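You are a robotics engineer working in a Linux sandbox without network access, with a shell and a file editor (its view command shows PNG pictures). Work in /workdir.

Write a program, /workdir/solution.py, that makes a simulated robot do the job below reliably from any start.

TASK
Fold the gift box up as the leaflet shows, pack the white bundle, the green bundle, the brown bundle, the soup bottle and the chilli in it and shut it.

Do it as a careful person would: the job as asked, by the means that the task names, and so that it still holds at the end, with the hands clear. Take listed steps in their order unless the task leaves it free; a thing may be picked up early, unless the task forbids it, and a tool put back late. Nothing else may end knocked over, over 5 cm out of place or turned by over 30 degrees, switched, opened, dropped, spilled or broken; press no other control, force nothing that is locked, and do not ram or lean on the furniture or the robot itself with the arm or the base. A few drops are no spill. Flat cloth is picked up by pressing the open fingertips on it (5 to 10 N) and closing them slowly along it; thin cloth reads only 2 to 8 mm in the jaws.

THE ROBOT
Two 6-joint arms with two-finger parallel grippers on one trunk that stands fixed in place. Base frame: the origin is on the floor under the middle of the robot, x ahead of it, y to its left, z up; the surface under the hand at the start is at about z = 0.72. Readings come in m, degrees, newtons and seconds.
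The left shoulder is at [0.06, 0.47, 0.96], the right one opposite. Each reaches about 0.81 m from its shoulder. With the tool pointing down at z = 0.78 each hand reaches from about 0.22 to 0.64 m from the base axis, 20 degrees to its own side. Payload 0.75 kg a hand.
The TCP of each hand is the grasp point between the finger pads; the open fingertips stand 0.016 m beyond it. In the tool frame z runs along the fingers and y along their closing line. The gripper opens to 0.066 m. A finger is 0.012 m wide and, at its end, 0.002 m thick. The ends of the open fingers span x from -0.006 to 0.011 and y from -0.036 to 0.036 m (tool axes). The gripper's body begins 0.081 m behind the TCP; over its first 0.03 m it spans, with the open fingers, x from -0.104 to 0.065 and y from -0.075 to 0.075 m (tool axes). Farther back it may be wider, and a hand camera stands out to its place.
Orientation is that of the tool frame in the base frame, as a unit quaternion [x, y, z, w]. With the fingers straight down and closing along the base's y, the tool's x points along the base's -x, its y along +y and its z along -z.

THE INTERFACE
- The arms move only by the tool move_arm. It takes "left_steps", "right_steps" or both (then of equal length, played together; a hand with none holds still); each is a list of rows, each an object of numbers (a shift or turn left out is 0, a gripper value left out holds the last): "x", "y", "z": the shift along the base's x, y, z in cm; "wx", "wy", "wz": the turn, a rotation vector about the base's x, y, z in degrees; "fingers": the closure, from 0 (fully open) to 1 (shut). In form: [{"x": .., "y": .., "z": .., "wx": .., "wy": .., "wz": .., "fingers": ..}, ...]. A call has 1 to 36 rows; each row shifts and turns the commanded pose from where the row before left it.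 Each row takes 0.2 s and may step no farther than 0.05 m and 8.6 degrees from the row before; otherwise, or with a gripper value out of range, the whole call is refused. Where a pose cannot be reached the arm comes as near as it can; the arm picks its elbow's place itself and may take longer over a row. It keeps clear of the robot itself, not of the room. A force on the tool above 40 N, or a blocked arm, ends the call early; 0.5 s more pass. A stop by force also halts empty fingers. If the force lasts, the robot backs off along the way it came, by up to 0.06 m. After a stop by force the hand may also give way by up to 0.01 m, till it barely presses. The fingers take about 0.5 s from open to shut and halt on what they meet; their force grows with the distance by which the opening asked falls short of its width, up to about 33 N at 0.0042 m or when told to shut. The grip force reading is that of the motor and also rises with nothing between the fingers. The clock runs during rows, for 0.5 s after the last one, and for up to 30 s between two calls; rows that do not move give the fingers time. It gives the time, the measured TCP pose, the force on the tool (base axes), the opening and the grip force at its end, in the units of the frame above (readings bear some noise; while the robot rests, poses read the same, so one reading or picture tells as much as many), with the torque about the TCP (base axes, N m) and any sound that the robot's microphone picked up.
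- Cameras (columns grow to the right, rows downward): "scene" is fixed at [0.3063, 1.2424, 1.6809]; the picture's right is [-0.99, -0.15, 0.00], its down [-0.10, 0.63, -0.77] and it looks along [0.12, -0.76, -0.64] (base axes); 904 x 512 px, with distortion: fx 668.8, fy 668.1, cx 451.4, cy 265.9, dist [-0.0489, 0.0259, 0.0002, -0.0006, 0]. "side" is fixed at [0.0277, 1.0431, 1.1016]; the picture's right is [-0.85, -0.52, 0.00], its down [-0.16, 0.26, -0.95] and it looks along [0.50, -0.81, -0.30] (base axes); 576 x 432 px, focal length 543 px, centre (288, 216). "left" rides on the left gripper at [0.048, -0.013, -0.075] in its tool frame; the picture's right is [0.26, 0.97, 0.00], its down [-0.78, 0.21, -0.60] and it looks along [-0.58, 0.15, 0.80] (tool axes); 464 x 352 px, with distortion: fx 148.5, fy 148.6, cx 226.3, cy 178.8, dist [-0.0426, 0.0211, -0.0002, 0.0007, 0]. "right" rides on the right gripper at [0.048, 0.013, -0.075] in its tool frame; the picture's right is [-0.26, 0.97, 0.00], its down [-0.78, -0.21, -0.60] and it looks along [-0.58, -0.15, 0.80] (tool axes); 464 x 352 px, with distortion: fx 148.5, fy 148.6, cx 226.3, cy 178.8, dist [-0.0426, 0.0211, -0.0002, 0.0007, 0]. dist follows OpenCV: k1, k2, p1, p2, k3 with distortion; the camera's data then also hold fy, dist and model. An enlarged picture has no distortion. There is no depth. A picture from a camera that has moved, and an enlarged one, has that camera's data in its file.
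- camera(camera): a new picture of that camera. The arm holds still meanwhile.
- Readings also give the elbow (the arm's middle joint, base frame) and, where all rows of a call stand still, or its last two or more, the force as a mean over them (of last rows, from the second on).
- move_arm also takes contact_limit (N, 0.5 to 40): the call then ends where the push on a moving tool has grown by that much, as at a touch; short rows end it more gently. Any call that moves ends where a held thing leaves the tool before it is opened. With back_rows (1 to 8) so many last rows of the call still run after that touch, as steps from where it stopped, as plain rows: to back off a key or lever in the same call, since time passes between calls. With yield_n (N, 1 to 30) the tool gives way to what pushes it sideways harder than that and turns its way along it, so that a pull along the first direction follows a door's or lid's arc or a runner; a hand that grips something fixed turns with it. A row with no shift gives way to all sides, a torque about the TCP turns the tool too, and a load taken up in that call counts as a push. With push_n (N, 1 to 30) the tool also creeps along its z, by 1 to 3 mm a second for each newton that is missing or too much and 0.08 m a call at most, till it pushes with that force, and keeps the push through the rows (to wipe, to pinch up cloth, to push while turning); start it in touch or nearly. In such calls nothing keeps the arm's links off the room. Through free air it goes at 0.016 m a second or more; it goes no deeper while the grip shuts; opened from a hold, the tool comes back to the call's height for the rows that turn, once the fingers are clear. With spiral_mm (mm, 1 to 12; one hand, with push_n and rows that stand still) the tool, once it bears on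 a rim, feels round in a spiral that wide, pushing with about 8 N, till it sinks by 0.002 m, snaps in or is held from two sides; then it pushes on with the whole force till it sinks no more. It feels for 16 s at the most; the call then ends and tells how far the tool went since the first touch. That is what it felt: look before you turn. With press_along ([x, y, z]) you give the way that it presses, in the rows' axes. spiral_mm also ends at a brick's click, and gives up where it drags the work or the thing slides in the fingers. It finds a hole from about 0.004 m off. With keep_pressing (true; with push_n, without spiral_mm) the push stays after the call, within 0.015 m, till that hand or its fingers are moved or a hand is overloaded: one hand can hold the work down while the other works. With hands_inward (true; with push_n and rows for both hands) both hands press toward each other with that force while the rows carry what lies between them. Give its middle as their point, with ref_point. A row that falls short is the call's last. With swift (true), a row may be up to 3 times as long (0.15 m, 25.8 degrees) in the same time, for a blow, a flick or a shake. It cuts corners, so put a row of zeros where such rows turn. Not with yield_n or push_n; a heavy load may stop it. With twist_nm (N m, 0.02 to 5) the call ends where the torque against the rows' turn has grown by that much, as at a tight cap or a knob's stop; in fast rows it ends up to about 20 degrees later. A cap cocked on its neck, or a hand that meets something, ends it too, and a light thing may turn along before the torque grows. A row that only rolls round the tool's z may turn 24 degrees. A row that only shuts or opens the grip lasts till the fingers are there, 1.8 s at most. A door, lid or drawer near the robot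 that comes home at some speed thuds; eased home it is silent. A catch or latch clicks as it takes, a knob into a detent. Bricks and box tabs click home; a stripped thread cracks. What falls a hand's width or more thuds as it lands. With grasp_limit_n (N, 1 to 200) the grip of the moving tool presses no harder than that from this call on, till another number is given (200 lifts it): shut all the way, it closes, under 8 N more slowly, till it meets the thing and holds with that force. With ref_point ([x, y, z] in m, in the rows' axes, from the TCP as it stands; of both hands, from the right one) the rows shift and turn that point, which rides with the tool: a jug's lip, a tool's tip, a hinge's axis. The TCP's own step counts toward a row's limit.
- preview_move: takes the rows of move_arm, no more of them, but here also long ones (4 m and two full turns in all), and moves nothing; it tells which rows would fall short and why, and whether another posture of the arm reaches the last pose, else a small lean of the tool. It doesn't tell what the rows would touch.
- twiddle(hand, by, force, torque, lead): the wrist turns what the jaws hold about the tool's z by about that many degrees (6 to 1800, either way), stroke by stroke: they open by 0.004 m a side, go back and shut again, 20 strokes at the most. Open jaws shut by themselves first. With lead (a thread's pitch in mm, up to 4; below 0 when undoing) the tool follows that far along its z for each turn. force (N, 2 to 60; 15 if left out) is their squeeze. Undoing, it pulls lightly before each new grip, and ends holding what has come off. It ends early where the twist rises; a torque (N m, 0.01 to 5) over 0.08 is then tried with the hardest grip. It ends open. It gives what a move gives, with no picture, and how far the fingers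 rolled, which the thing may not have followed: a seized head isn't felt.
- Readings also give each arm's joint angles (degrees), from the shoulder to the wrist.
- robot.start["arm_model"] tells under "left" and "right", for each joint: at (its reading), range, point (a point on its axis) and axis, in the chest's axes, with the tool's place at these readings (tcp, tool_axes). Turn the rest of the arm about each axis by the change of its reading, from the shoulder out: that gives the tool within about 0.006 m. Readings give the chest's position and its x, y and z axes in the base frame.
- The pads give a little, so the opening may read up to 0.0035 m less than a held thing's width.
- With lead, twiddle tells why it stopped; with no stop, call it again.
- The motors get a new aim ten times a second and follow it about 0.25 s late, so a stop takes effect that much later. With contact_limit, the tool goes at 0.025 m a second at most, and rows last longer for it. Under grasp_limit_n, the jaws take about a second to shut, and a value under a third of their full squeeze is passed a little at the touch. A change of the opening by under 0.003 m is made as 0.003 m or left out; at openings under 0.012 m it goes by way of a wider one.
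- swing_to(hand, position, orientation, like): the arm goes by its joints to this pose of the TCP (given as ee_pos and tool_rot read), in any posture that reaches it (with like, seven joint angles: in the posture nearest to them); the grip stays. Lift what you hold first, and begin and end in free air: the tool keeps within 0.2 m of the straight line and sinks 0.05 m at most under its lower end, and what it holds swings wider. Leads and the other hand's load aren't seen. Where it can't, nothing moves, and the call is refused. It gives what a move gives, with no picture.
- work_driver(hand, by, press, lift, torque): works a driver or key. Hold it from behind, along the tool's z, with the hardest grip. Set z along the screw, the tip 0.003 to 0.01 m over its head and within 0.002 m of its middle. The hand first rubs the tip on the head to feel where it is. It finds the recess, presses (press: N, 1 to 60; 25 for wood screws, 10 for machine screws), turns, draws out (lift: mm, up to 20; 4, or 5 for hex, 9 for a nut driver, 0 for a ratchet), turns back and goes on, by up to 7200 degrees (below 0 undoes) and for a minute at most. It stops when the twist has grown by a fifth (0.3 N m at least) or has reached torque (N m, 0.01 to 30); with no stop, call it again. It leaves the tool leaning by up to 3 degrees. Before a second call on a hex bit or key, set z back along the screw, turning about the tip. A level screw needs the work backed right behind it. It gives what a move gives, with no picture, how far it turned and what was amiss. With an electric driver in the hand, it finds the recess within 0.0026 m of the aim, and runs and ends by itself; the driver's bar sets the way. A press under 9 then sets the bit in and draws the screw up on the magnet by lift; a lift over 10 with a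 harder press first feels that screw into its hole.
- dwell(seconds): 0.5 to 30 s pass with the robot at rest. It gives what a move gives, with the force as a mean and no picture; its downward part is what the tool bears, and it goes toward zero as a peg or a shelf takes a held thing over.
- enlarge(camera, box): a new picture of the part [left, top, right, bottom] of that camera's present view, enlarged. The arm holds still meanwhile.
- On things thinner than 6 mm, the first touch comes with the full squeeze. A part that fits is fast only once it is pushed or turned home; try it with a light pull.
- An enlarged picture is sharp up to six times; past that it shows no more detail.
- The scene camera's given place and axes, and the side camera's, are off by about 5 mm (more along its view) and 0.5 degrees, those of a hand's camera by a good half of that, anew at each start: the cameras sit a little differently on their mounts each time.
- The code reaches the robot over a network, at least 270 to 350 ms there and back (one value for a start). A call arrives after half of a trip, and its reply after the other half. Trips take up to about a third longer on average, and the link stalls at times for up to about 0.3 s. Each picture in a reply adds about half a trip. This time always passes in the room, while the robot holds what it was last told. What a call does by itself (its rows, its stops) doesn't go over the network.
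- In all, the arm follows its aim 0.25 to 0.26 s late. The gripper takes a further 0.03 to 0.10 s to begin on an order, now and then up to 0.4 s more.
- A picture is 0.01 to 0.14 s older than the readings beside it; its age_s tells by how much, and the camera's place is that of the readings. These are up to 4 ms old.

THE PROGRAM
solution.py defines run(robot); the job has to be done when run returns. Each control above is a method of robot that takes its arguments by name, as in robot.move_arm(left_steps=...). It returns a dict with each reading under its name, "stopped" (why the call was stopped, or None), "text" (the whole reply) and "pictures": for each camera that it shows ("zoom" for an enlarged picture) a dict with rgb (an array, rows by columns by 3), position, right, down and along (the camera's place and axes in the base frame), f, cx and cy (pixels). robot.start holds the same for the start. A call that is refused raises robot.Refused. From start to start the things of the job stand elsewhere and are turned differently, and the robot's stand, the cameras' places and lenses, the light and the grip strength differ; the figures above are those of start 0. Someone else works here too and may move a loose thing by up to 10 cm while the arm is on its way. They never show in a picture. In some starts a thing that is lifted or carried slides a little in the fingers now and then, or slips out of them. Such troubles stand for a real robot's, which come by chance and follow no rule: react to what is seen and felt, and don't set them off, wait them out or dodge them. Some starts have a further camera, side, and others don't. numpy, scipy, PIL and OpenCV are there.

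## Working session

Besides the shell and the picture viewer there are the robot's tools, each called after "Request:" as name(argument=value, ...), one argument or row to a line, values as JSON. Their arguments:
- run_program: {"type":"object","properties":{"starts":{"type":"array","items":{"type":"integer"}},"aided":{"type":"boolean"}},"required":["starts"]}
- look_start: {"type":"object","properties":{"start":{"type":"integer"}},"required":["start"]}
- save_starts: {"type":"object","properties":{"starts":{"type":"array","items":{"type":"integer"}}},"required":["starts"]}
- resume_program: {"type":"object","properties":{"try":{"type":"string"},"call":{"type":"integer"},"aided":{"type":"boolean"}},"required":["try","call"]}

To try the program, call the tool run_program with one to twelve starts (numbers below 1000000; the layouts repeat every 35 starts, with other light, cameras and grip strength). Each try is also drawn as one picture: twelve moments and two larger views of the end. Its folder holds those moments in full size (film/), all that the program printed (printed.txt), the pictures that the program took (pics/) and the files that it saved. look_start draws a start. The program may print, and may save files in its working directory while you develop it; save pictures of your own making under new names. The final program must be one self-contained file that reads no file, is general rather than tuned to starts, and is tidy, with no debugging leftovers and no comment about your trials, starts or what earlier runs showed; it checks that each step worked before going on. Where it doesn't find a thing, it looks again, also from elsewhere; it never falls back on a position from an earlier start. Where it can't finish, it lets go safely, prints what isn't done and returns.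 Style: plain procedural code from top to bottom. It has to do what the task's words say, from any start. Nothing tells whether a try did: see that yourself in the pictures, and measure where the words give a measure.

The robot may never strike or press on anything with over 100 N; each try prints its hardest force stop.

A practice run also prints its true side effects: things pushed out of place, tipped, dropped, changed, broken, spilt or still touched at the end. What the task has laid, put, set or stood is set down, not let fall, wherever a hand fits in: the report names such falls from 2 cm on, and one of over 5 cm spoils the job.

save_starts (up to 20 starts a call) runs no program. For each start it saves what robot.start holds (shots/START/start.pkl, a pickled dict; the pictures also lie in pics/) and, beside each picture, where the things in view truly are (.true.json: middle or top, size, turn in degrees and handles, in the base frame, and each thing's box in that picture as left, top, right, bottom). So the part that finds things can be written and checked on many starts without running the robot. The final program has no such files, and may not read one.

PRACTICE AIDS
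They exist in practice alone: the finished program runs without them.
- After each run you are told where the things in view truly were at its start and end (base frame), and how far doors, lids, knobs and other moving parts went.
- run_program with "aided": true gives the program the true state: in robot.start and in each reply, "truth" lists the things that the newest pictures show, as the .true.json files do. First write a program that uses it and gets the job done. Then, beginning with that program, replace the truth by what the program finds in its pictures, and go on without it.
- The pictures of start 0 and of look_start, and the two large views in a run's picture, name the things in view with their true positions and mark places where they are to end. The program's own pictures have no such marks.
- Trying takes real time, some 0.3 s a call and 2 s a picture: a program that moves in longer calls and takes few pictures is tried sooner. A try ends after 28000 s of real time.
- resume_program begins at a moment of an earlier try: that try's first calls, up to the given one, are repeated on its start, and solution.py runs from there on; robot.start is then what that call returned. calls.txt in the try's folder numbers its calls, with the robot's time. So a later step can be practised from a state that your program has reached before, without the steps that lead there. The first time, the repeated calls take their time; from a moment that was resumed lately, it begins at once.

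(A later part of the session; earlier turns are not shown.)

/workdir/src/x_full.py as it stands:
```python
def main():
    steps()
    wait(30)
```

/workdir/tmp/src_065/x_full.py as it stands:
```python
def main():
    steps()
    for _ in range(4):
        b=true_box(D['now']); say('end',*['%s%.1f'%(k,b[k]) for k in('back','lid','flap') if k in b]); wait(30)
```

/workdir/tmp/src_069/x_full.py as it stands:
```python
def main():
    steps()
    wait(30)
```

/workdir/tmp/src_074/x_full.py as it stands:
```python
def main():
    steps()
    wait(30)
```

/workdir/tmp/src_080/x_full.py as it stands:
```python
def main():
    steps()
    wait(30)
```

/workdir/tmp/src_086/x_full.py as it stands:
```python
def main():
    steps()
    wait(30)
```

View /workdir/tmp/v.png

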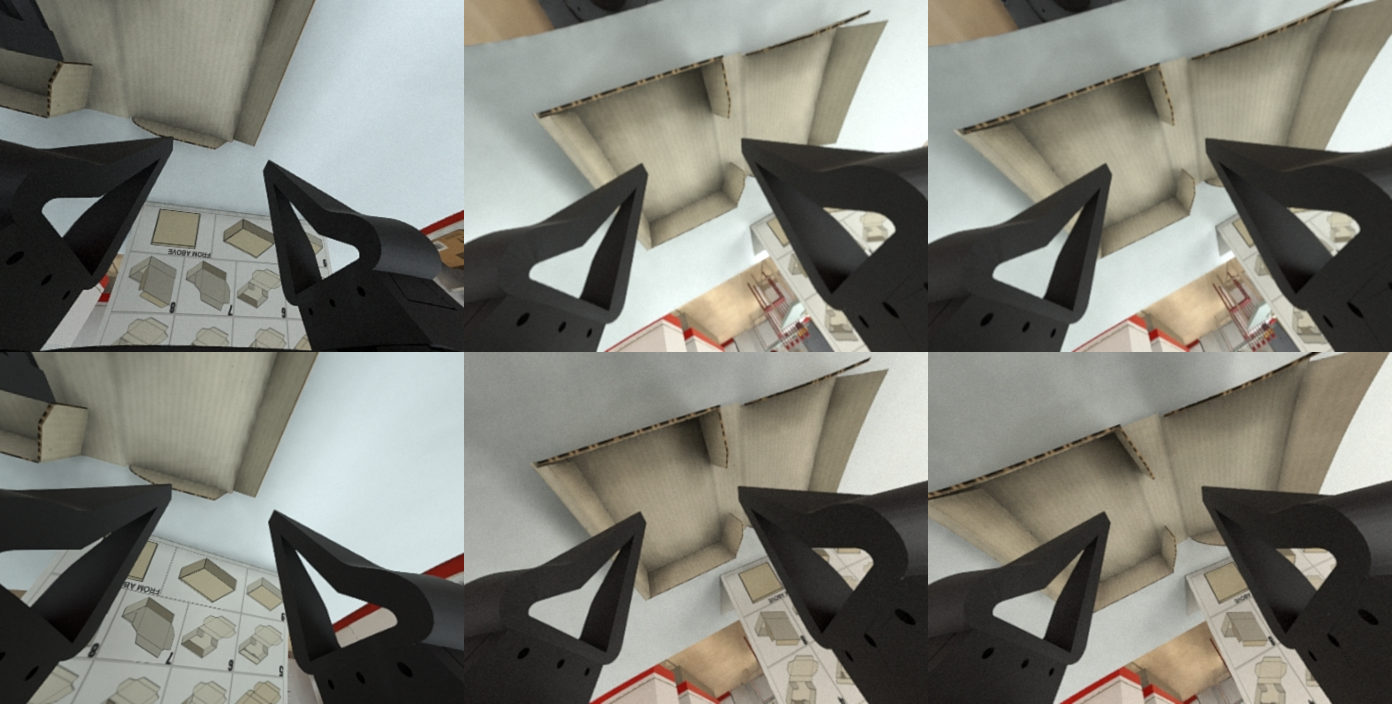

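```bash
cd /workdir/src && ./mk x_full.py
```

```text
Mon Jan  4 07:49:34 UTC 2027
```

Request:
run_program(
  starts=[16002,24011,14030,20018],
  aided=true,
)

```text
start 16002: the program ran to its end; ended at 1761 s after 700 calls; force stops 2, the hardest at 44 N; side effects: none; picture: runs/094_start16002/film.png
truly, at the start (base frame, m): gift box middle [0.378, 0.171, 0.721], turned -6.0 degrees; white bundle middle [0.377, -0.069, 0.73], turned -6.0 degrees; gift box inside top [0.378, 0.173, 0.723], turned -6.0 degrees; green bundle middle [0.509, -0.294, 0.73], turned 177.0 degrees; brown bundle middle [0.586, -0.085, 0.73], turned -17.0 degrees; soup bottle middle [0.607, -0.234, 0.732], turned 180.0 degrees; chilli middle [0.43, -0.197, 0.733], turned -16.0 degrees; gift box front wall middle [0.366, 0.064, 0.721], turned to -0.0 degrees (shut 90.0, open 0.0); gift box wall top middle [0.363, 0.034, 0.721], turned to -0.0 degrees (shut 90.0, open 0.0); gift box right side middle [0.505, 0.158, 0.721], turned to 0.0 degrees (shut 90.0, open 0.0); gift box back wall middle [0.389, 0.279, 0.721], turned to -0.0 degrees (shut 90.0, open 0.0); gift box right front ear middle [0.494, 0.051, 0.721], turned to -0.0 degrees (shut 90.0, open 0.0); gift box inner wall middle [0.36, 0.005, 0.721], turned to -0.0 degrees (shut 90.0, open 0.0); gift box left side middle [0.25, 0.185, 0.721], turned to -0.0 degrees (shut 90.0, open 0.0); gift box left front ear middle [0.239, 0.078, 0.721], turned to -0.0 degrees (shut 90.0, open 0.0); gift box right back ear middle [0.516, 0.265, 0.721], turned to 0.0 degrees (shut 90.0, open 0.0)
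truly, at the end (base frame, m): gift box middle [0.405, -0.16, 0.722], turned 3.0 degrees; white bundle middle [0.432, -0.546, 0.73], turned -90.0 degrees; gift box inside top [0.405, -0.158, 0.723], turned 3.0 degrees; green bundle middle [0.37, -0.548, 0.73], turned 91.0 degrees; brown bundle middle [0.534, -0.469, 0.73], turned -44.0 degrees; soup bottle middle [0.493, -0.549, 0.732], turned -90.0 degrees; chilli middle [0.309, -0.545, 0.733], turned -45.0 degrees; gift box wall top middle [0.409, -0.238, 0.775], turned to 81.6 degrees (shut 90.0, open 0.0); gift box left front ear middle [0.337, -0.242, 0.748], turned to 89.6 degrees (shut 90.0, open 0.0); gift box front wall middle [0.409, -0.241, 0.748], turned to 89.5 degrees (shut 90.0, open 0.0); gift box inner wall middle [0.409, -0.234, 0.749], turned to 97.5 degrees (shut 90.0, open 0.0); gift box right front ear middle [0.482, -0.234, 0.749], turned to 89.9 degrees (shut 90.0, open 0.0); gift box left side middle [0.303, -0.165, 0.748], turned to 89.9 degrees (shut 90.0, open 0.0); gift box right side middle [0.507, -0.154, 0.748], turned to 88.7 degrees (shut 90.0, open 0.0); gift box lid flap middle [0.39, 0.12, 0.808], turned to 45.5 degrees (shut 90.0, open 0.0); gift box left back ear middle [0.328, -0.082, 0.748], turned to 82.9 degrees (shut 90.0, open 0.0)
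truly, parts that move: gift box front wall turns from 90 (shut) to 0 (open) degrees: -0 at the start, -0.1 to 90.5 on the way, 89.5 at the end; gift box wall top turns from 90 (shut) to 0 (open) degrees: -0 at the start, -0.2 to 97.6 on the way, 81.6 at the end; gift box right side turns from 90 (shut) to 0 (open) degrees: 0 at the start, 0 to 160.5 on the way, 88.7 at the end; gift box back wall turns from 90 (shut) to 0 (open) degrees: -0 at the start, -2 to 13.2 on the way, -0 at the end; gift box right front ear turns from 90 (shut) to 0 (open) degrees: -0 at the start, -77.2 to 153.2 on the way, 89.9 at the end; gift box inner wall turns from 90 (shut) to 0 (open) degrees: -0 at the start, -0.1 to 110.7 on the way, 97.5 at the end; gift box left side turns from 90 (shut) to 0 (open) degrees: -0 at the start, -0 to 155.4 on the way, 89.9 at the end; gift box left front ear turns from 90 (shut) to 0 (open) degrees: -0 at the start, -60.7 to 154.8 on the way, 89.6 at the end
Trouble: the left arm was stopped on its way.
Trouble: the left arm was stopped on its way.
Trouble: the left arm cannot reach where it has to go.

start 24011: the program ran to its end; ended at 2052 s after 888 calls; force stops 0; side effects: none; picture: runs/094_start24011/film.png
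truly, at the start (base frame, m): gift box middle [0.391, 0.119, 0.721], turned 34.0 degrees; white bundle middle [0.344, -0.133, 0.73], turned -35.0 degrees; gift box inside top [0.39, 0.12, 0.723], turned 34.0 degrees; green bundle middle [0.52, -0.347, 0.73], turned 162.0 degrees; brown bundle middle [0.357, -0.35, 0.73], turned -126.0 degrees; soup bottle middle [0.595, -0.113, 0.732], turned -170.0 degrees; chilli middle [0.611, -0.191, 0.733], turned -2.0 degrees; gift box left side middle [0.285, 0.047, 0.721], turned to 0.0 degrees (shut 90.0, open 0.0); gift box front wall middle [0.452, 0.03, 0.721], turned to -0.0 degrees (shut 90.0, open 0.0); gift box left front ear middle [0.346, -0.042, 0.721], turned to -0.0 degrees (shut 90.0, open 0.0); gift box wall top middle [0.469, 0.005, 0.721], turned to -0.0 degrees (shut 90.0, open 0.0); gift box back wall middle [0.33, 0.208, 0.721], turned to -0.0 degrees (shut 90.0, open 0.0); gift box left back ear middle [0.225, 0.135, 0.721], turned to 0.0 degrees (shut 90.0, open 0.0); gift box inner wall middle [0.486, -0.019, 0.721], turned to -0.0 degrees (shut 90.0, open 0.0); gift box right side middle [0.497, 0.191, 0.721], turned to 0.0 degrees (shut 90.0, open 0.0); gift box right front ear middle [0.557, 0.102, 0.721], turned to -0.0 degrees (shut 90.0, open 0.0)
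truly, at the end (base frame, m): gift box middle [0.401, -0.072, 0.721], turned 0.0 degrees; white bundle middle [0.402, -0.118, 0.733], turned 1.0 degrees; gift box inside top [0.401, -0.07, 0.723], turned 0.0 degrees; green bundle middle [0.402, -0.086, 0.733], turned -180.0 degrees; brown bundle middle [0.404, -0.056, 0.733], turned 0.0 degrees; soup bottle middle [0.431, -0.02, 0.735], turned -180.0 degrees; chilli middle [0.35, -0.02, 0.736], turned -35.0 degrees; gift box wall top middle [0.401, -0.15, 0.775], turned to 83.3 degrees (shut 90.0, open 0.0); gift box left front ear middle [0.329, -0.15, 0.748], turned to 89.6 degrees (shut 90.0, open 0.0); gift box front wall middle [0.401, -0.154, 0.748], turned to 89.5 degrees (shut 90.0, open 0.0); gift box lid flap middle [0.401, -0.142, 0.755], turned to 88.1 degrees (shut 90.0, open 0.0); gift box inner wall middle [0.401, -0.147, 0.749], turned to 95.9 degrees (shut 90.0, open 0.0); gift box right front ear middle [0.474, -0.15, 0.748], turned to 89.6 degrees (shut 90.0, open 0.0); gift box lid middle [0.401, -0.065, 0.776], turned to 91.5 degrees (shut 90.0, open 0.0); gift box left lid wing middle [0.305, -0.068, 0.755], turned to 90.9 degrees (shut 90.0, open 0.0); gift box left side middle [0.3, -0.072, 0.748], turned to 89.5 degrees (shut 90.0, open 0.0)
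truly, parts that move: gift box left side turns from 90 (shut) to 0 (open) degrees: 0 at the start, 0 to 156.2 on the way, 89.5 at the end; gift box front wall turns from 90 (shut) to 0 (open) degrees: -0 at the start, -0.5 to 90.5 on the way, 89.5 at the end; gift box left front ear turns from 90 (shut) to 0 (open) degrees: -0 at the start, -63.3 to 156.4 on the way, 89.6 at the end; gift box wall top turns from 90 (shut) to 0 (open) degrees: -0 at the start, -1.6 to 98 on the way, 83.3 at the end; gift box back wall turns from 90 (shut) to 0 (open) degrees: -0 at the start, -1 to 90.5 on the way, 87.6 at the end; gift box left back ear turns from 90 (shut) to 0 (open) degrees: 0 at the start, -63.3 to 158.3 on the way, 89.5 at the end; gift box inner wall turns from 90 (shut) to 0 (open) degrees: -0 at the start, -0 to 109.5 on the way, 95.9 at the end; gift box right side turns from 90 (shut) to 0 (open) degrees: 0 at the start, 0 to 160.6 on the way, 89.5 at the end
Trouble: the lid's wings did not go in.

start 14030: the program ran to its end; ended at 2196 s after 908 calls; force stops 0; side effects: none; picture: runs/094_start14030/film.png
truly, at the start (base frame, m): gift box middle [0.344, 0.232, 0.721], turned -7.0 degrees; white bundle middle [0.494, -0.122, 0.73], turned -1.0 degrees; gift box inside top [0.344, 0.234, 0.723], turned -7.0 degrees; green bundle middle [0.324, -0.028, 0.73], turned -11.0 degrees; brown bundle middle [0.228, -0.24, 0.73], turned -76.0 degrees; soup bottle middle [0.453, -0.254, 0.732], turned 150.0 degrees; chilli middle [0.573, -0.056, 0.733], turned 136.0 degrees; gift box front wall middle [0.33, 0.125, 0.721], turned to -0.0 degrees (shut 90.0, open 0.0); gift box right side middle [0.471, 0.216, 0.721], turned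 to 0.0 degrees (shut 90.0, open 0.0); gift box wall top middle [0.326, 0.095, 0.721], turned to -0.0 degrees (shut 90.0, open 0.0); gift box right front ear middle [0.457, 0.11, 0.721], turned to -0.0 degrees (shut 90.0, open 0.0); gift box inner wall middle [0.322, 0.066, 0.721], turned to -0.0 degrees (shut 90.0, open 0.0); gift box back wall middle [0.357, 0.34, 0.721], turned to -0.0 degrees (shut 90.0, open 0.0); gift box left side middle [0.216, 0.249, 0.721], turned to 0.0 degrees (shut 90.0, open 0.0); gift box right back ear middle [0.484, 0.323, 0.721], turned to 0.0 degrees (shut 90.0, open 0.0); gift box left front ear middle [0.203, 0.142, 0.721], turned to -0.0 degrees (shut 90.0, open 0.0)
truly, at the end (base frame, m): gift box middle [0.396, -0.084, 0.721], turned 1.0 degrees; white bundle middle [0.396, -0.133, 0.733], turned 3.0 degrees; gift box inside top [0.396, -0.082, 0.723], turned 1.0 degrees; green bundle middle [0.398, -0.103, 0.733], turned 1.0 degrees; brown bundle middle [0.393, -0.075, 0.733], turned 1.0 degrees; soup bottle middle [0.425, -0.043, 0.735], turned 178.0 degrees; chilli middle [0.341, -0.046, 0.736], turned -73.0 degrees; gift box wall top middle [0.398, -0.162, 0.775], turned to 82.9 degrees (shut 90.0, open 0.0); gift box front wall middle [0.398, -0.166, 0.748], turned to 89.5 degrees (shut 90.0, open 0.0); gift box inner wall middle [0.398, -0.159, 0.749], turned to 96.3 degrees (shut 90.0, open 0.0); gift box left front ear middle [0.325, -0.163, 0.748], turned to 89.6 degrees (shut 90.0, open 0.0); gift box lid flap middle [0.398, -0.154, 0.748], turned to 85.9 degrees (shut 90.0, open 0.0); gift box right front ear middle [0.47, -0.161, 0.748], turned to 89.6 degrees (shut 90.0, open 0.0); gift box lid middle [0.396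, -0.077, 0.772], turned to 93.9 degrees (shut 90.0, open 0.0); gift box left side middle [0.295, -0.085, 0.748], turned to 89.8 degrees (shut 90.0, open 0.0); gift box left lid wing middle [0.3, -0.081, 0.752], turned to 91.4 degrees (shut 90.0, open 0.0)
truly, parts that move: gift box front wall turns from 90 (shut) to 0 (open) degrees: -0 at the start, -0.1 to 90.6 on the way, 89.5 at the end; gift box right side turns from 90 (shut) to 0 (open) degrees: 0 at the start, 0 to 160.3 on the way, 89.5 at the end; gift box wall top turns from 90 (shut) to 0 (open) degrees: -0 at the start, -0.3 to 97.6 on the way, 82.9 at the end; gift box right front ear turns from 90 (shut) to 0 (open) degrees: -0 at the start, -76.3 to 152.2 on the way, 89.6 at the end; gift box inner wall turns from 90 (shut) to 0 (open) degrees: -0 at the start, -0 to 109.4 on the way, 96.3 at the end; gift box back wall turns from 90 (shut) to 0 (open) degrees: -0 at the start, -0.7 to 90.5 on the way, 87.7 at the end; gift box left side turns from 90 (shut) to 0 (open) degrees: 0 at the start, 0 to 157.6 on the way, 89.8 at the end; gift box right back ear turns from 90 (shut) to 0 (open) degrees: 0 at the start, -76.3 to 154.3 on the way, 89.7 at the end
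Trouble: the back wall did not come up.

start 20018: the program ran to its end; ended at 2262 s after 975 calls; force stops 0; side effects: none; picture: runs/094_start20018/film.png
truly, at the start (base frame, m): gift box middle [0.407, 0.254, 0.721], turned 37.0 degrees; white bundle middle [0.33, -0.084, 0.73], turned 18.0 degrees; gift box inside top [0.406, 0.255, 0.723], turned 37.0 degrees; green bundle middle [0.305, -0.251, 0.73], turned 93.0 degrees; brown bundle middle [0.427, -0.288, 0.73], turned -92.0 degrees; soup bottle middle [0.491, -0.198, 0.732], turned 103.0 degrees; chilli middle [0.561, -0.101, 0.733], turned -45.0 degrees; gift box left front ear middle [0.368, 0.091, 0.721], turned to -0.0 degrees (shut 90.0, open 0.0); gift box left side middle [0.304, 0.177, 0.721], turned to 0.0 degrees (shut 90.0, open 0.0); gift box front wall middle [0.471, 0.167, 0.721], turned to -0.0 degrees (shut 90.0, open 0.0); gift box wall top middle [0.489, 0.143, 0.721], turned to -0.0 degrees (shut 90.0, open 0.0); gift box inner wall middle [0.507, 0.119, 0.721], turned to -0.0 degrees (shut 90.0, open 0.0); gift box left back ear middle [0.24, 0.263, 0.721], turned to 0.0 degrees (shut 90.0, open 0.0); gift box back wall middle [0.342, 0.34, 0.721], turned to -0.0 degrees (shut 90.0, open 0.0); gift box right front ear middle [0.574, 0.244, 0.721], turned to -0.0 degrees (shut 90.0, open 0.0); gift box right side middle [0.51, 0.33, 0.721], turned to 0.0 degrees (shut 90.0, open 0.0)
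truly, at the end (base frame, m): gift box middle [0.415, -0.014, 0.721], turned -12.0 degrees; white bundle middle [0.407, -0.047, 0.734], turned 168.0 degrees; gift box inside top [0.416, -0.013, 0.723], turned -12.0 degrees; green bundle middle [0.411, -0.023, 0.733], turned 167.0 degrees; brown bundle middle [0.415, 0.002, 0.733], turned -13.0 degrees; soup bottle middle [0.454, 0.026, 0.735], turned 168.0 degrees; chilli middle [0.373, 0.043, 0.736], turned -23.0 degrees; gift box wall top middle [0.389, -0.137, 0.756], turned to 46.2 degrees (shut 90.0, open 0.0); gift box inner wall middle [0.393, -0.116, 0.773], turned to 66.4 degrees (shut 90.0, open 0.0); gift box left lid wing middle [0.346, 0.118, 0.841], turned to 92.6 degrees (shut 90.0, open 0.0); gift box front wall middle [0.393, -0.115, 0.737], turned to 35.2 degrees (shut 90.0, open 0.0); gift box lid flap middle [0.444, 0.119, 0.928], turned to 44.3 degrees (shut 90.0, open 0.0); gift box lid middle [0.444, 0.116, 0.834], turned to 34.0 degrees (shut 90.0, open 0.0); gift box right front ear middle [0.47, -0.11, 0.749], turned to 83.1 degrees (shut 90.0, open 0.0); gift box left front ear middle [0.326, -0.078, 0.749], turned to 84.2 degrees (shut 90.0, open 0.0); gift box left back ear middle [0.36, 0.081, 0.749], turned to 84.0 degrees (shut 90.0, open 0.0)
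truly, parts that move: gift box left front ear turns from 90 (shut) to 0 (open) degrees: -0 at the start, -60.2 to 156.5 on the way, 84.2 at the end; gift box left side turns from 90 (shut) to 0 (open) degrees: 0 at the start, 0 to 155.2 on the way, 87.2 at the end; gift box front wall turns from 90 (shut) to 0 (open) degrees: -0 at the start, -0.2 to 90.6 on the way, 35.2 at the end; gift box wall top turns from 90 (shut) to 0 (open) degrees: -0 at the start, -0.4 to 79.4 on the way, 46.2 at the end; gift box inner wall turns from 90 (shut) to 0 (open) degrees: -0 at the start, -0 to 132.9 on the way, 66.4 at the end; gift box left back ear turns from 90 (shut) to 0 (open) degrees: 0 at the start, -60.2 to 155.8 on the way, 84 at the end; gift box back wall turns from 90 (shut) to 0 (open) degrees: -0 at the start, -1 to 90.7 on the way, 88.5 at the end; gift box right front ear turns from 90 (shut) to 0 (open) degrees: -0 at the start, -77.5 to 154.6 on the way, 83.1 at the end
Trouble: the left arm was stopped on its way.
The left hand could not be taken away: the left arm was stopped on its way.
Trouble: the box can't be seen.
Trouble: the box can't be seen.
Trouble: the top of the front wall can't be felt.
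Trouble: the top of the front wall can't be felt.
Trouble: the back wall did not come up.
```

```bash
cd /workdir/runs; awk '/== raise_sides/,/== raise_wings/' 094_start16002/out.txt | cut -c1-170
```

```text
== raise_sides_and_back_ears 325 t814
328 slide:6 see l 115/0.98 [ 0.5  0.1 -0.2] 
331 hold:2 see l 117/0.97 [ 0.9 -0.1 -0.3] 
333 hold:4 L(1 26 5.7) e(1 1 3) f(0 -1 -3) w0.0 [406,144,5,t0] NS16
334 hold:5 L(2 26 5.5) e(0 0 1) f(1 -1 -16) w0.0 
335 drag:7 L(-1 27 5.6) e(-3 1 0) f(0 -4 -15) w0.0 [397,90,4,t0]
336 drag:7 L(0 27 5.7) e(-2 1 0) f(3 -2 -14) w0.0 [398,90,4,t0]
337 drag:8 L(0 27 5.9) e(0 0 1) f(1 -1 -2) w0.0 
341 slide:6 see l 114/0.98 [ 0.2 -0.3 -0.2] 
345 hold:2 see r 90/0.99 [-1.   0.  -0.2] 
347 hold:4 R(16 -69 6.5) e(1 1 3) f(0 0 -2) w20.1 [398,91,4,t0]
348 hold:5 R(16 -69 5.9) e(0 1 0) f(0 0 -21) w19.8 
351 fold_up:4 see l 90/0.98 [ 0.4  0.1 -0.2] 
354 push_over:17 L(-38 20 31.5) e(-3 0 0) f(2 1 -2) w66.0 [400,92,3,t0] NS136 NBE-2 NFE-2
355 push_over:20 L(-35 20 27.4) e(-3 0 1) f(3 0 -22) w66.0 NS144 NBE-17 NFE-17
360 fold_up:10 see l 169/0.99 [ 0.9 -0.6 -0.1] 
363 fold_up:4 see l 152/0.99 [ 0.7 -0.4 -0.3] 
366 push_over:17 L(36 39 33.9) e(0 -1 3) f(0 -2 -6) w66.0 [396,92,5,t0] FS134 NS93 NFE-33
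367 push_over:20 L(30 39 28.3) e(-1 -1 2) f(-2 -1 -24) w66.0 [395,92,5,t0] FS144 FBE-16 FFE-16
372 fold_up:10 see l 213/1.00 [-1.   0.7 -1. ] NFE-30/-33
375 fold_up:10 see l 212/1.00 [ 0.5 -0.2 -0.7] 
378 twist_ear:12 see l 191/0.99 [ 1.2 -0.7 -0.4] 
380 twist_ear:14 L(109 115 35.0) e(-1 1 -1) f(-1 0 1) w1.9 [393,93,6,t0] FS90 FBE-11 FFE-44
381 twist_ear:17 L(87 45 35.5) e(-3 0 0) f(2 -2 -2) w2.5 FS88 FBE155
382 twist_ear:19 L(65 79 35.4) e(-1 0 -1) f(0 0 1) w1.9 FS89 FBE89
383 twist_ear:20 L(66 79 35.4) e(0 0 -1) f(-1 1 1) w30.1 FBE83
387 twist_ear:12 see l 79/0.98 [ 2.2 -0.1 -0.1] FS96/89
389 twist_ear:14 L(-110 117 33.6) e(0 3 -2) f(-1 1 5) w1.9 NS91 NBE-13
390 twist_ear:17 L(-89 44 35.1) e(0 0 -1) f(-1 2 3) w2.2 [393,93,5,t0] Fr1 NS87 NBE156
391 twist_ear:19 L(-65 81 34.7) e(1 2 -1) f(0 0 1) w1.9 NS90 NBE87
392 twist_ear:20 L(-64 80 35.6) e(2 1 0) f(-1 0 1) w30.1 NBE84
== clear_table 395 t1017
399 survey:9 spot white bundle [-0.4 -4.9  0.5] 0.11@0
399 survey:9 spot green bundle [ 0.1 -4.9  0. ] 0.12@0
399 survey:9 spot brown bundle [ 0.6 -1.4  0.5] 0.28@8
399 survey:9 spot soup bottle [-1.9 -0.4  0. ] 0.05@4
399 survey:9 spot chilli [-0.5 -0.4  0. ] 0.02@9
409 survey:9 spot soup bottle [-2.9 -2.4 -0.5] 0.03@4
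409 survey:9 spot chilli [-2.  -0.9  0. ] 0.18@1
415 survey:9 spot soup bottle [-1.9 -0.4 -0.5] 0.25@8
== turn_front_ears_in 416 t1088
419 slide:6 see l 172/1.00 [ 0.9 -2.1  0.3] FFE-51/-44
422 hold:2 see l 175/1.00 [ 0.6 -1.7  0.2] FFE-52/-44
424 hold:4 L(2 24 6.0) e(2 -1 3) f(0 -1 -3) w0.0 [394,92,5,t0]
425 hold:5 L(2 24 5.8) e(0 0 1) f(0 0 -15) w0.0 [394,91,5,t0]
426 drag:7 L(-2 25 6.0) e(-4 2 0) f(0 -4 -15) w0.0 [382,-18,4,t0]
427 drag:7 L(0 25 6.2) e(-2 1 0) f(3 -1 -15) w0.0 [383,-19,4,t0]
428 drag:8 L(2 24 6.4) e(2 0 1) f(0 0 -1) w0.0 [386,-19,4,t0]
432 slide:6 see l 164/1.00 [ 0.2 -1.6 -0.7] FFE-54/-44
436 hold:2 see r 145/0.99 [ 0.6  3.  -1. ] 
438 hold:4 R(0 -22 5.9) e(0 3 3) f(0 0 -2) w0.0 [385,-18,4,t0]
439 hold:5 R(0 -22 5.7) e(0 0 1) f(0 0 -8) w0.0 
442 hold:2 see l 225/1.00 [ 0.8 -0.5 -0.4] NFE-25/-33
444 hold:4 L(8 265 3.7) e(0 0 1) f(0 0 -1) w0.0 
445 hold:5 L(8 265 3.6) e(0 0 1) f(1 0 -16) w0.0 
446 drag:7 L(11 267 3.5) e(3 2 0) f(3 0 -12) w0.0 [387,-17,2,t0]
447 drag:7 L(9 266 3.4) e(1 2 0) f(2 -1 -11) w0.0 [388,-17,1,t0]
448 drag:7 L(8 266 3.7) e(0 2 0) f(-2 -2 -14) w0.0 
449 drag:8 L(8 266 3.7) e(0 0 1) f(1 0 -2) w0.0 
455 slide:6 see l 163/0.99 [-0.6 -1.3  0.1] 
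458 hold:2 see l 173/0.99 [-0.4 -0.3  0.1] 
460 hold:4 L(30 29 10.9) e(5 -1 8) f(0 -1 -5) w39.7 [390,-18,1,t0] FS92 FBE63 NS89
461 hold:5 L(30 29 8.9) e(0 0 -1) f(0 0 -19) w39.7 [391,-19,1,t0] NBE83
464 twist_ear:12 see r 154/1.00 [-1.3 -0.1 -0. ] FBE83/63
466 twist_ear:14 R(109 -114 32.0) e(-1 0 -4) f(-1 0 3) w1.9 FBE64 FFE-12
467 twist_ear:17 R(87 -47 32.7) e(-3 -3 -3) f(0 0 2) w2.8 [390,-19,0,t0] FS87 FBE66 FFE153
468 twist_ear:19 R(65 -81 33.1) e(-1 -1 -3) f(0 0 2) w1.9 FS89 FFE88
469 twist_ear:20 R(67 -81 36.6) e(1 -2 1) f(0 0 0) w29.8 FFE82
473 twist_ear:12 see r 93/0.99 [0.9 0.2 0.4] FS92/89 FBE83/66
475 twist_ear:14 R(-110 -113 34.5) e(0 0 -1) f(0 -1 3) w1.9 NS90 NFE-12
476 twist_ear:17 R(-87 -46 34.8) e(2 -2 -1) f(-1 0 2) w2.2 [390,-20,1,t0] NS88 NFE155
477 twist_ear:19 R(-66 -81 34.8) e(0 -1 -1) f(0 0 2) w1.9 NS89 NFE88
478 twist_ear:20 R(-65 -80 37.0) e(1 0 1) f(0 0 0) w29.8 NFE83
== fold_front_wall 480 t1237
483 pry:16 see r 58/1.00 [-1.3 -0.2 -0.1] FS92/89 FBE83/65
486 pry:19 R(0 -168 2.7) e(0 0 1) f(1 1 -3) w66.0 [391,-19,1,t0] FBE65
487 pry:20 R(0 -168 2.2) e(0 0 1) f(1 0 -21) w65.7 [390,-19,1,t0] FBE66
488 pry:21 R(0 -168 2.2) e(0 0 1) f(1 0 -21) w54.9 [391,-23,1,t0]
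489 pry:25 R(0 -170 2.2) e(0 -2 0) f(0 1 -22) w50.2 
490 pry:30 R(0 -165 18.6) e(1 0 0) f(-1 -1 -19) w48.4 To3 In35
494 hold:2 see l 148/0.99 [-0.5 -1.3 -0.4] FBE83/66
496 hold:4 L(2 23 7.0) e(2 -2 4) f(0 0 -3) w40.3 [392,-20,1,t0] In14
497 hold:5 L(3 22 6.6) e(0 -1 1) f(0 0 -21) w40.0 [393,-20,1,t0]
500 lift_fron:3 see r 147/1.00 [-1.2  0.2 -0.1] FBE83/66
504 lift_fron:7 R(57 -82 92.3) e(-3 3 1) f(0 1 1) w0.0 [393,-19,1,t0] Fr79 To8 In25 FS87 FFE88 NS87
505 roll_inne:8 R(58 -65 41.7) e(-2 0 -1) f(1 0 -4) w49.3 Fr90 To65 In38 FS88 FFE92 NS88
506 roll_inne:9 R(60 -62 27.5) e(0 1 0) f(1 0 -5) w42.5 To91 In37 FS89 NS89
507 ! ['stopped in row 8 (right hand): the held thing left the tool; the commanded pose is now the measured one']
508 pinch_wal:6 R(61 -69 20.4) e(1 1 4) f(0 0 -5) w27.6 To98 In54 FS90 FFE90 NS90
509 pinch_wal:8 R(59 -74 20.4) e(-1 5 1) f(0 -1 -1) w22.3 [392,-21,0,t0] To97 In62
510 pinch_wal:9 R(59 -75 20.8) e(-1 4 1) f(0 -1 -1) w20.5 Fr89 To95 In66
511 pinch_wal:12 R(59 -75 22.2) e(-1 4 2) f(0 0 1) w20.1 [391,-22,0,t1] To93 In69
513 pinch_wal:12 R(60 -78 21.7) e(0 1 1) f(0 0 1) w12.7 [393,-20,0,t0] To72 In101
515 pinch_wal:12 R(62 -78 24.2) e(2 1 4) f(-1 -1 2) w12.1 [394,-21,1,t1] To71 In102 Ba1
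517 pinch_wal:12 R(63 -80 22.5) e(3 -1 2) f(-1 0 3) w9.3 [395,-21,1,t1] Fr90 To69 In111 Ba-1
519 pinch_wal:14 R(61 -79 21.9) e(1 0 1) f(-2 -1 0) w8.4 [393,-20,1,t0] To79 In102
525 hold_wall:4 see l 230/1.00 [-0.9 -1.3 -0.3] FBE75/66
527 hold_wall:6 L(-66 -80 59.9) e(2 -1 6) f(1 -3 -8) w0.0 In101 NFE90
528 hold_wall:8 L(-66 -80 59.7) e(0 0 1) f(0 -1 -11) w0.0 
529 ! ['heard: click, click']
529 lock_fron:9 R(61 -77 21.7) e(1 0 1) f(0 0 -1) w9.0 To80 In100
530 lock_fron:10 L(-67 -76 58.7) e(0 4 0) f(1 -2 -22) w0.0 [393,-18,0,t0] To85 In96
531 lock_fron:11 R(59 -76 20.1) e(-1 1 0) f(0 0 0) w13.3 To87 In92
533 lock_fron:17 R(60 -76 20.0) e(0 1 0) f(0 0 0) w30.4 [392,-18,0,t0] To88 In91
== raise_wings_and_flap 534 t1361
```

```bash
cd /workdir/runs; for s in 16002 24011 14030 20018; do echo "#### $s"; grep -o "^[0-9]* [a-z_:0-9]*\|[FN]BE[-0-9/]*" 094_start$s/out.txt | awk '/BE/{printf "%s %s | ", last,$0; last=""; next}{last=$0}' | cut -c1-1800; echo; done; awk '/== raise_lid/,0' 094_start16002/out.txt | cut -c1-200 | head -30
```

```text
#### 16002
354 push_over:17 NBE-2 | 355 push_over:20 NBE-17 | 367 push_over:20 FBE-16 | 380 twist_ear:14 FBE-11 | 381 twist_ear:17 FBE155 | 382 twist_ear:19 FBE89 | 383 twist_ear:20 FBE83 | 389 twist_ear:14 NBE-13 | 390 twist_ear:17 NBE156 | 391 twist_ear:19 NBE87 | 392 twist_ear:20 NBE84 | 460 hold:4 FBE63 | 461 hold:5 NBE83 | 464 twist_ear:12 FBE83/63 | 466 twist_ear:14 FBE64 | 467 twist_ear:17 FBE66 | 473 twist_ear:12 FBE83/66 | 483 pry:16 FBE83/65 | 486 pry:19 FBE65 | 487 pry:20 FBE66 | 494 hold:2 FBE83/66 | 500 lift_fron:3 FBE83/66 | 525 hold_wall:4 FBE75/66 | 538 slide:6 FBE75/66 | 541 hold:2 FBE75/66 | 551 slide:6 FBE75/66 | 554 pry:16 FBE74/66 | 566 pry:16 NBE80/83 | 592 hold:2 NBE80/83 |  FBE74/66 | 598 fold_up:4 NBE80/83 |  FBE74/66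 | 606 fold_up:10 NBE80/83 |  FBE74/66 | 609 fold_up:10 NBE80/83 |  FBE74/66 | 612 fold_up:4 NBE80/83 |  FBE74/66 | 620 fold_up:10 NBE80/83 |  FBE74/66 | 623 fold_up:4 NBE80/83 |  FBE74/66 | 630 fold_up:10 NBE80/83 |  FBE74/66 | 635 hold:2 NBE80/83 | 650 let_go:5 FBE68 | 656 hold:2 NBE80/83 |  FBE62/68 | 659 hold:2 NBE79/83 |  FBE61/68 | 674 let_go:5 FBE70 | 680 hold:2 NBE77/83 |  FBE63/70 | 683 hold:2 NBE75/83 |  FBE63/70 | 697 let_go:5 FBE73 | 

#### 24011
396 push_over:17 NBE-1 | 397 push_over:20 NBE-17 | 409 push_over:20 FBE-16 | 422 twist_ear:14 FBE-12 | 423 twist_ear:17 FBE155 | 424 twist_ear:19 FBE88 | 425 twist_ear:20 FBE83 | 431 twist_ear:14 NBE-11 | 432 twist_ear:17 NBE158 | 433 twist_ear:19 NBE88 | 434 twist_ear:20 NBE84 | 499 hold:4 FBE69 | 503 twist_ear:12 FBE85/69 | 512 twist_ear:12 FBE85/69 | 522 pry:16 FBE85/69 | 535 slide:6 FBE85/69 | 538 slide:6 FBE85/69 | 541 hold:2 FBE85/69 | 551 slide:6 FBE85/69 | 554 pry:16 FBE85/69 | 565 hold:2 FBE85/69 | 571 lift_fron:3 FBE85/69 | 593 hold_wall:4 FBE77/69 | 606 slide:6 FBE77/69 | 609 hold:2 FBE77/69 | 619 slide:6 FBE77/69 | 622 pry:16 FBE75/69 | 657 hold:2 FBE76/69 | 663 fold_up:4 FBE76/69 | 671 fold_up:10 FBE76/69 | 674 fold_up:4 FBE76/69 | 682 fold_up:10 FBE76/69 | 685 fold_up:4 FBE75/69 | 692 fold_up:10 FBE75/69 | 719 take:8 FBE83 | 723 aim_into_:2 FBE66/83 | 732 bring:36 FBE66/83 | 743 aim_into_:2 FBE66/83 | 752 bring:36 FBE66/83 | 764 aim_into_:2 FBE66/83 | 773 bring:36 FBE66/83 | 784 aim_into_:2 FBE66/83 | 787 set_down:6 FBE79 | 793 bring:36 FBE76/79 | 825 push_lid_:9 FBE92 |  NBE92 | 826 lower_lid:2 FBE90 | 837 let_go:5 FBE86 |  NBE87 | 845 hold_wall:4 NBE82/86 |  FBE80/86 | 848 hold_wall:4 NBE82/86 |  FBE80/86 | 850 hold_wall:6 NBE86 | 854 push_lid_:9 FBE90 |  NBE90 | 861 bend:1 FBE89 |  NBE89 | 872 lower_lid:2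 FBE90 |  NBE90 | 

#### 14030
449 push_over:17 NBE-3 | 450 push_over:20 NBE-19 | 462 push_over:20 FBE-14 | 475 twist_ear:14 FBE-12 | 476 twist_ear:17 FBE154 | 477 twist_ear:19 FBE88 | 478 twist_ear:20 FBE83 | 484 twist_ear:14 NBE-12 | 485 twist_ear:17 NBE157 | 486 twist_ear:19 NBE88 | 487 twist_ear:20 NBE84 | 515 drag:7 FBE82 | 562 hold:4 FBE64 | 563 hold:5 FBE63 | 566 twist_ear:12 FBE83/63 | 568 twist_ear:14 FBE64 | 569 twist_ear:17 FBE65 | 575 twist_ear:12 FBE83/65 | 585 pry:16 FBE83/65 | 595 hold:2 FBE83/65 | 601 lift_fron:3 FBE83/65 | 619 hold_wall:4 FBE72/65 | 632 slide:6 FBE72/65 | 635 hold:2 NBE80/84 |  FBE72/65 | 645 slide:6 NBE80/84 |  FBE72/65 | 648 pry:16 FBE70/65 | 661 pry:16 NBE80/84 | 685 hold:2 NBE80/84 |  FBE71/65 | 691 fold_up:4 NBE80/84 |  FBE71/65 | 699 fold_up:10 NBE80/84 |  FBE71/65 | 702 fold_up:4 NBE80/84 |  FBE71/65 | 710 fold_up:10 NBE80/84 |  FBE71/65 | 713 fold_up:4 NBE80/84 |  FBE70/65 | 720 fold_up:10 NBE80/84 |  FBE70/65 | 725 hold:2 NBE79/84 | 747 take:8 FBE78 | 751 aim_into_:2 NBE79/84 |  FBE63/78 | 754 set_down:6 NBE83 | 760 bring:36 NBE79/83 |  FBE63/78 | 771 aim_into_:2 NBE79/83 |  FBE63/78 | 780 bring:36 NBE79/83 |  FBE63/78 | 792 aim_into_:2 NBE79/83 |  FBE63/78 | 801 bring:36 NBE79/83 |  FBE62/78 | 813 aim_into_:2 NBE79/83 |  FBE62/78 | 822 bring:36 NBE79/83 |  FBE71/78 | 834 aim_into_:2 NBE79/83 |  FBE74/78 | 843 bring:36 NBE79/83 |  FBE75/78 | 847 hold_wall:4 FBE75/78 | 853 push_lid_:9 FBE110 | 858 let_go:5 FBE83 |  NBE84 | 865 hold_wall:4 NBE79/84 |  FBE75/83 | 868 hold_wall:4 NBE79/84 |  FBE75/83 | 874 push_lid_:9 FBE90 |  NBE90 | 881 bend:1 FBE89 |  NBE89 | 899 lower_lid:2 FBE90 |  NBE90 | 

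#### 20018
398 push_over:20 NBE-14 | 410 push_over:20 FBE-15 | 423 twist_ear:14 FBE-12 | 424 twist_ear:17 FBE156 | 425 twist_ear:19 FBE88 | 426 twist_ear:20 FBE83 | 432 twist_ear:14 NBE-12 | 433 twist_ear:17 NBE156 | 434 twist_ear:19 NBE88 | 435 twist_ear:20 NBE84 | 487 hold:4 FBE69 | 491 twist_ear:12 FBE83/69 | 500 twist_ear:12 FBE83/69 | 510 pry:16 FBE83/68 | 513 pry:19 FBE68 | 520 hold:2 FBE83/68 | 522 hold:4 NBE83 | 526 lift_fron:3 FBE83/68 | 544 hold_wall:4 FBE73/68 | 562 slide:6 NBE80/83 |  FBE73/68 | 565 hold:2 NBE80/83 |  FBE73/68 | 575 slide:6 NBE78/83 |  FBE73/68 | 590 pry:16 NBE78/83 | 615 hold:2 NBE79/83 | 621 fold_up:4 NBE79/83 | 629 fold_up:10 NBE79/83 | 632 fold_up:10 NBE79/83 | 635 fold_up:4 NBE79/83 | 643 fold_up:10 NBE79/83 | 646 fold_up:4 NBE79/83 | 653 fold_up:10 NBE79/83 | 658 hold:2 NBE79/83 |  FBE64/68 | 669 raise_lid:17 NBE84 | 765 aim_into_:2 FBE59/83 | 768 set_down:6 FBE83 | 774 bring:36 NBE79/84 |  FBE59/83 | 786 aim_into_:2 NBE79/84 |  FBE59/83 | 795 bring:36 NBE79/84 |  FBE59/83 | 806 aim_into_:2 NBE79/84 |  FBE59/83 | 815 bring:36 NBE79/84 |  FBE59/83 | 826 aim_into_:2 NBE79/84 |  FBE59/83 | 835 bring:36 NBE79/84 | 846 aim_into_:2 NBE79/84 | 855 bring:36 NBE79/84 | 865 hold_wall:4 NBE79/84 | 967 push_lid_:9 FBE93 |  NBE93 | 968 let_go:5 FBE95 |  NBE95 | 972 let_go:5 FBE84 |  NBE84 | 

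== raise_lid 632 t1595
635 hold:2 see r 186/0.98 [ 0.  -2.4  0.2] NBE80/83
637 hold:4 R(-52 13 4.4) e(-2 1 1) f(1 0 -1) w0.0 [403,-60,-3,t0]
638 hold:5 R(-52 13 4.0) e(0 0 1) f(0 0 -23) w0.0 [403,-59,-3,t0]
641 raise_lid:11 L(-50 302 19.7) e(0 2 0) f(1 -2 -2) w1.9 [403,-60,-3,t0] Fl56
642 raise_lid:13 L(-50 273 106.9) e(0 0 -2) f(-1 4 6) w1.9 [403,-59,-3,t0] Li22 Fl49 Ba9
643 raise_lid:13 L(-52 213 172.9) e(-2 1 -7) f(0 3 13) w1.9 [402,-56,-2,t3] Fr89 In92 Fl40
644 ! ['stopped in row 12 (right hand): the force on the tool passed its limit at 42 N (the readings are from after the stop); the commanded pose is now the measured one']
644 raise_lid:13 L(-51 141 206.4) e(0 0 0) f(0 0 0) w1.9 [403,-66,-2,t6] Fr90 To82 In97 Ba10 Fl19
TROUBLE 644 Trouble('the left arm was stopped on its way') raise_lid:1449 work:304 move:299 play:1666 play:270 
645 let_go:5 L(-51 142 203.2) e(0 1 -2) f(0 0 2) w1.9 [403,-73,-2,t6] Ba9 Fl23
646 let_go:6 L(-51 142 203.1) e(0 1 -2) f(0 0 2) w17.0 Ba8 Fl44
650 let_go:5 R(-53 17 13.5) e(-1 -1 -1) f(0 0 1) w0.0 [405,-106,-1,t0] Ba-2 FBE68
651 let_go:6 R(-52 18 13.9) e(1 1 -1) f(-1 -1 2) w14.9 
== raise_lid 653 t1650
656 hold:2 see r 163/0.99 [-0.9 -2.5 -0.2] NBE80/83 FBE62/68 NW101/92 Ba16/-2
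659 hold:2 see r 141/0.98 [-0.4 -2.5 -0.1] NBE79/83 FBE61/68 Ba16/-2
661 hold:4 R(-49 12 4.4) e(1 0 1) f(1 2 -3) w0.0 [405,-105,-1,t0] FS89
662 hold:5 R(-49 13 4.1) e(0 1 1) f(1 1 -24) w0.0 [405,-104,-1,t0]
665 raise_lid:11 L(-49 283 80.2) e(1 -3 0) f(0 1 0) w1.9 Li24 Fl48
666 raise_lid:13 L(-52 247 139.6) e(-2 -2 -4) f(0 4 7) w1.9 [405,-101,-1,t0] Li36 Fl43 Ba10
667 raise_lid:13 L(-53 198 182.9) e(-3 1 -9) f(1 2 13) w1.9 [405,-98,-1,t3] Li53 Fl32 Ba19
668 ! ['stopped in row 7 (right hand): the force on the tool passed its limit at 44 N (the readings are from after the stop); the commanded pose is now the measured one']
668 raise_lid:13 L(-52 168 189.4) e(0 0 0) f(0 0 0) w1.9 [405,-111,0,t4] In98 Ba8 Fl29
TROUBLE 668 Trouble('the left arm was stopped on its way') raise_lid:1449 work:304 move:299 play:1666 play:270 
669 let_go:5 L(-53 170 185.1) e(-1 2 -3) f(-1 1 4) w1.9 [405,-117,0,t4] Li60 Fl33
670 let_go:6 L(-53 170 184.8) e(-1 2 -4) f(-1 1 4) w17.0 [405,-119,0,t4] Ba7 Li56 Fl42
674 let_go:5 R(-50 21 11.0) e(0 1 -1) f(-1 -1 1) w0.0 [408,-153,2,t0] Ba-1 Li25 FBE70
675 let_go:6 R(-49 22 11.1) e(1 2 -1) f(-1 -2 2) w14.9 
== raise_lid 677 t1706
```

```bash
cd /workdir/runs; awk '/== fold_front_wall/,/== raise_wings/' 094_start20018/out.txt | cut -c1-220; grep -n "TROUBLE\|==\| ! " 094_start20018/out.txt | cut -c1-260 | tail -32
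```

```text
== fold_front_wall 507 t1253
510 pry:16 see r 57/1.00 [0.1 0.2 0.2] FBE83/68
513 pry:19 R(2 -167 3.9) e(2 1 3) f(-1 0 -2) w65.9 [407,-22,0,t0] FBE68
514 pry:20 R(2 -168 3.7) e(0 -1 1) f(0 0 -21) w65.3 
515 pry:21 R(2 -171 3.1) e(0 -4 0) f(1 2 -22) w50.2 [407,-25,0,t0]
516 pry:30 R(3 -167 19.9) e(0 0 1) f(-1 -1 -19) w48.3 [408,-25,0,t0] To10 In28
520 hold:2 see l 140/0.99 [-0.1 -1.4  0. ] FBE83/68
522 hold:4 L(0 24 6.0) e(0 -1 3) f(1 -1 -3) w40.2 [409,-22,0,t0] In8 NBE83
523 hold:5 L(0 24 5.6) e(0 0 1) f(2 -3 -22) w39.8 
526 lift_fron:3 see r 133/1.00 [0.4 0.5 0.1] FBE83/68
530 lift_fron:7 R(59 -82 92.1) e(-1 3 1) f(-1 0 1) w0.0 [410,-21,1,t0] Fr70 To11 In40 FS88 FFE88 NS88
531 roll_inne:8 R(59 -66 41.9) e(0 0 -1) f(0 0 -3) w49.3 Fr90 To16 In92 FFE90
532 roll_inne:9 R(59 -63 26.6) e(-1 1 -1) f(1 0 -3) w40.2 Fr88 To14 In121 FFE89
533 pinch_wal:6 R(60 -67 20.8) e(0 3 5) f(1 1 -6) w28.6 Fr90 To17 In133 FFE90
534 pinch_wal:8 R(59 -71 21.2) e(-1 8 1) f(0 -2 0) w23.8 [410,-22,0,t0] To23 In132
535 pinch_wal:9 R(59 -76 20.7) e(-1 3 1) f(1 0 -1) w12.2 Fr91 To46 In126 FS89 NS89
536 pinch_wal:12 R(59 -78 21.1) e(-1 1 0) f(1 1 1) w8.0 To56 In123
538 pinch_wal:14 R(59 -78 21.1) e(-1 1 0) f(1 0 0) w8.0 Fr90 To58 In121
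544 hold_wall:4 see l 246/0.99 [-0.1 -1.8  0.4] FBE73/68
546 hold_wall:6 L(-68 -80 61.7) e(0 -1 8) f(2 -3 -9) w0.0 [413,-25,0,t0] To59 In120 NFE90
547 hold_wall:8 L(-68 -79 61.5) e(0 1 1) f(1 -2 -12) w0.0 [413,-24,0,t0]
548 lock_fron:9 R(59 -79 21.1) e(1 -3 0) f(0 1 0) w9.1 To60
549 lock_fron:10 L(-69 -78 61.3) e(-1 1 1) f(1 -2 -22) w0.0 [412,-24,0,t0] To63 In116
550 lock_fron:11 R(58 -78 21.2) e(0 -2 0) f(1 1 -1) w13.1 [413,-24,-1,t0] To69 In106
551 lock_fron:14 L(-69 -77 60.7) e(0 0 1) f(0 -1 -7) w0.0 
552 lock_fron:15 R(58 -78 21.3) e(0 -2 0) f(1 1 -1) w8.2 [412,-24,-1,t0] To70 In110 FS88 NS88
553 lock_fron:9 R(58 -77 22.6) e(0 -1 2) f(1 1 -2) w9.1 [412,-23,0,t1]
554 lock_fron:10 L(-70 -75 60.3) e(-1 2 1) f(2 -4 -27) w0.0 [412,-21,0,t0] To73 In108
555 ! ['heard: click, click']
555 lock_fron:11 R(59 -75 22.3) e(1 1 2) f(0 0 -1) w13.1 [411,-21,0,t0] To79 In100 FS89 NS89
557 lock_fron:17 R(58 -77 22.5) e(0 -1 2) f(1 1 -2) w30.2 
== raise_wings_and_flap 558 t1364
1:== look_around 0 t0
4:== clear_table 39 t89
43:== measure_arms 143 t361
83:== pry_sides 293 t691
104:331 ! ["left hand out of reach, approached as far as the arm can: row 2 (row 2: the arm would meet the robot's body; short by 0.003 m and 0.0 degrees)"]
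106:TROUBLE 331 Trouble('the left arm was stopped on its way') pry_sides:1281 pry:1190 work:304 move:299 play:1666 play:270 
109:334 ! ["left hand out of reach, approached as far as the arm can: row 1 (row 1: the arm would meet the robot's body; short by 0.004 m and 0.0 degrees)"]
112:== pry_sides 338 t815
127:== raise_sides_and_back_ears 368 t878
158:== clear_table 438 t1082
164:== turn_front_ears_in 443 t1103
197:== fold_front_wall 507 t1253
225:555 ! ['heard: click, click']
228:== raise_wings_and_flap 558 t1364
272:== raise_lid 655 t1602
282:== pack_things 673 t1663
287:TROUBLE 700 Trouble("the box can't be seen") pack_things:1575 bring:1063 aim_into_box:1028 see_box:1676 see_box:587 
292:== pack_things 708 t1741
297:TROUBLE 735 Trouble("the box can't be seen") pack_things:1575 bring:1063 aim_into_box:1028 see_box:1676 see_box:587 
302:== pack_things 743 t1817
343:== shut_lid 855 t2045
354:TROUBLE 885 Trouble("the top of the front wall can't be felt") shut_lid:1541 push_lid_over:1484 hold_wall_top:1369 
359:== shut_lid 893 t2110
368:TROUBLE 917 Trouble("the top of the front wall can't be felt") shut_lid:1541 push_lid_over:1484 hold_wall_top:1369 
373:== shut_lid 925 t2163
391:TROUBLE 967 Trouble('the back wall did not come up') shut_lid:1541 push_lid_over:1493 
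```

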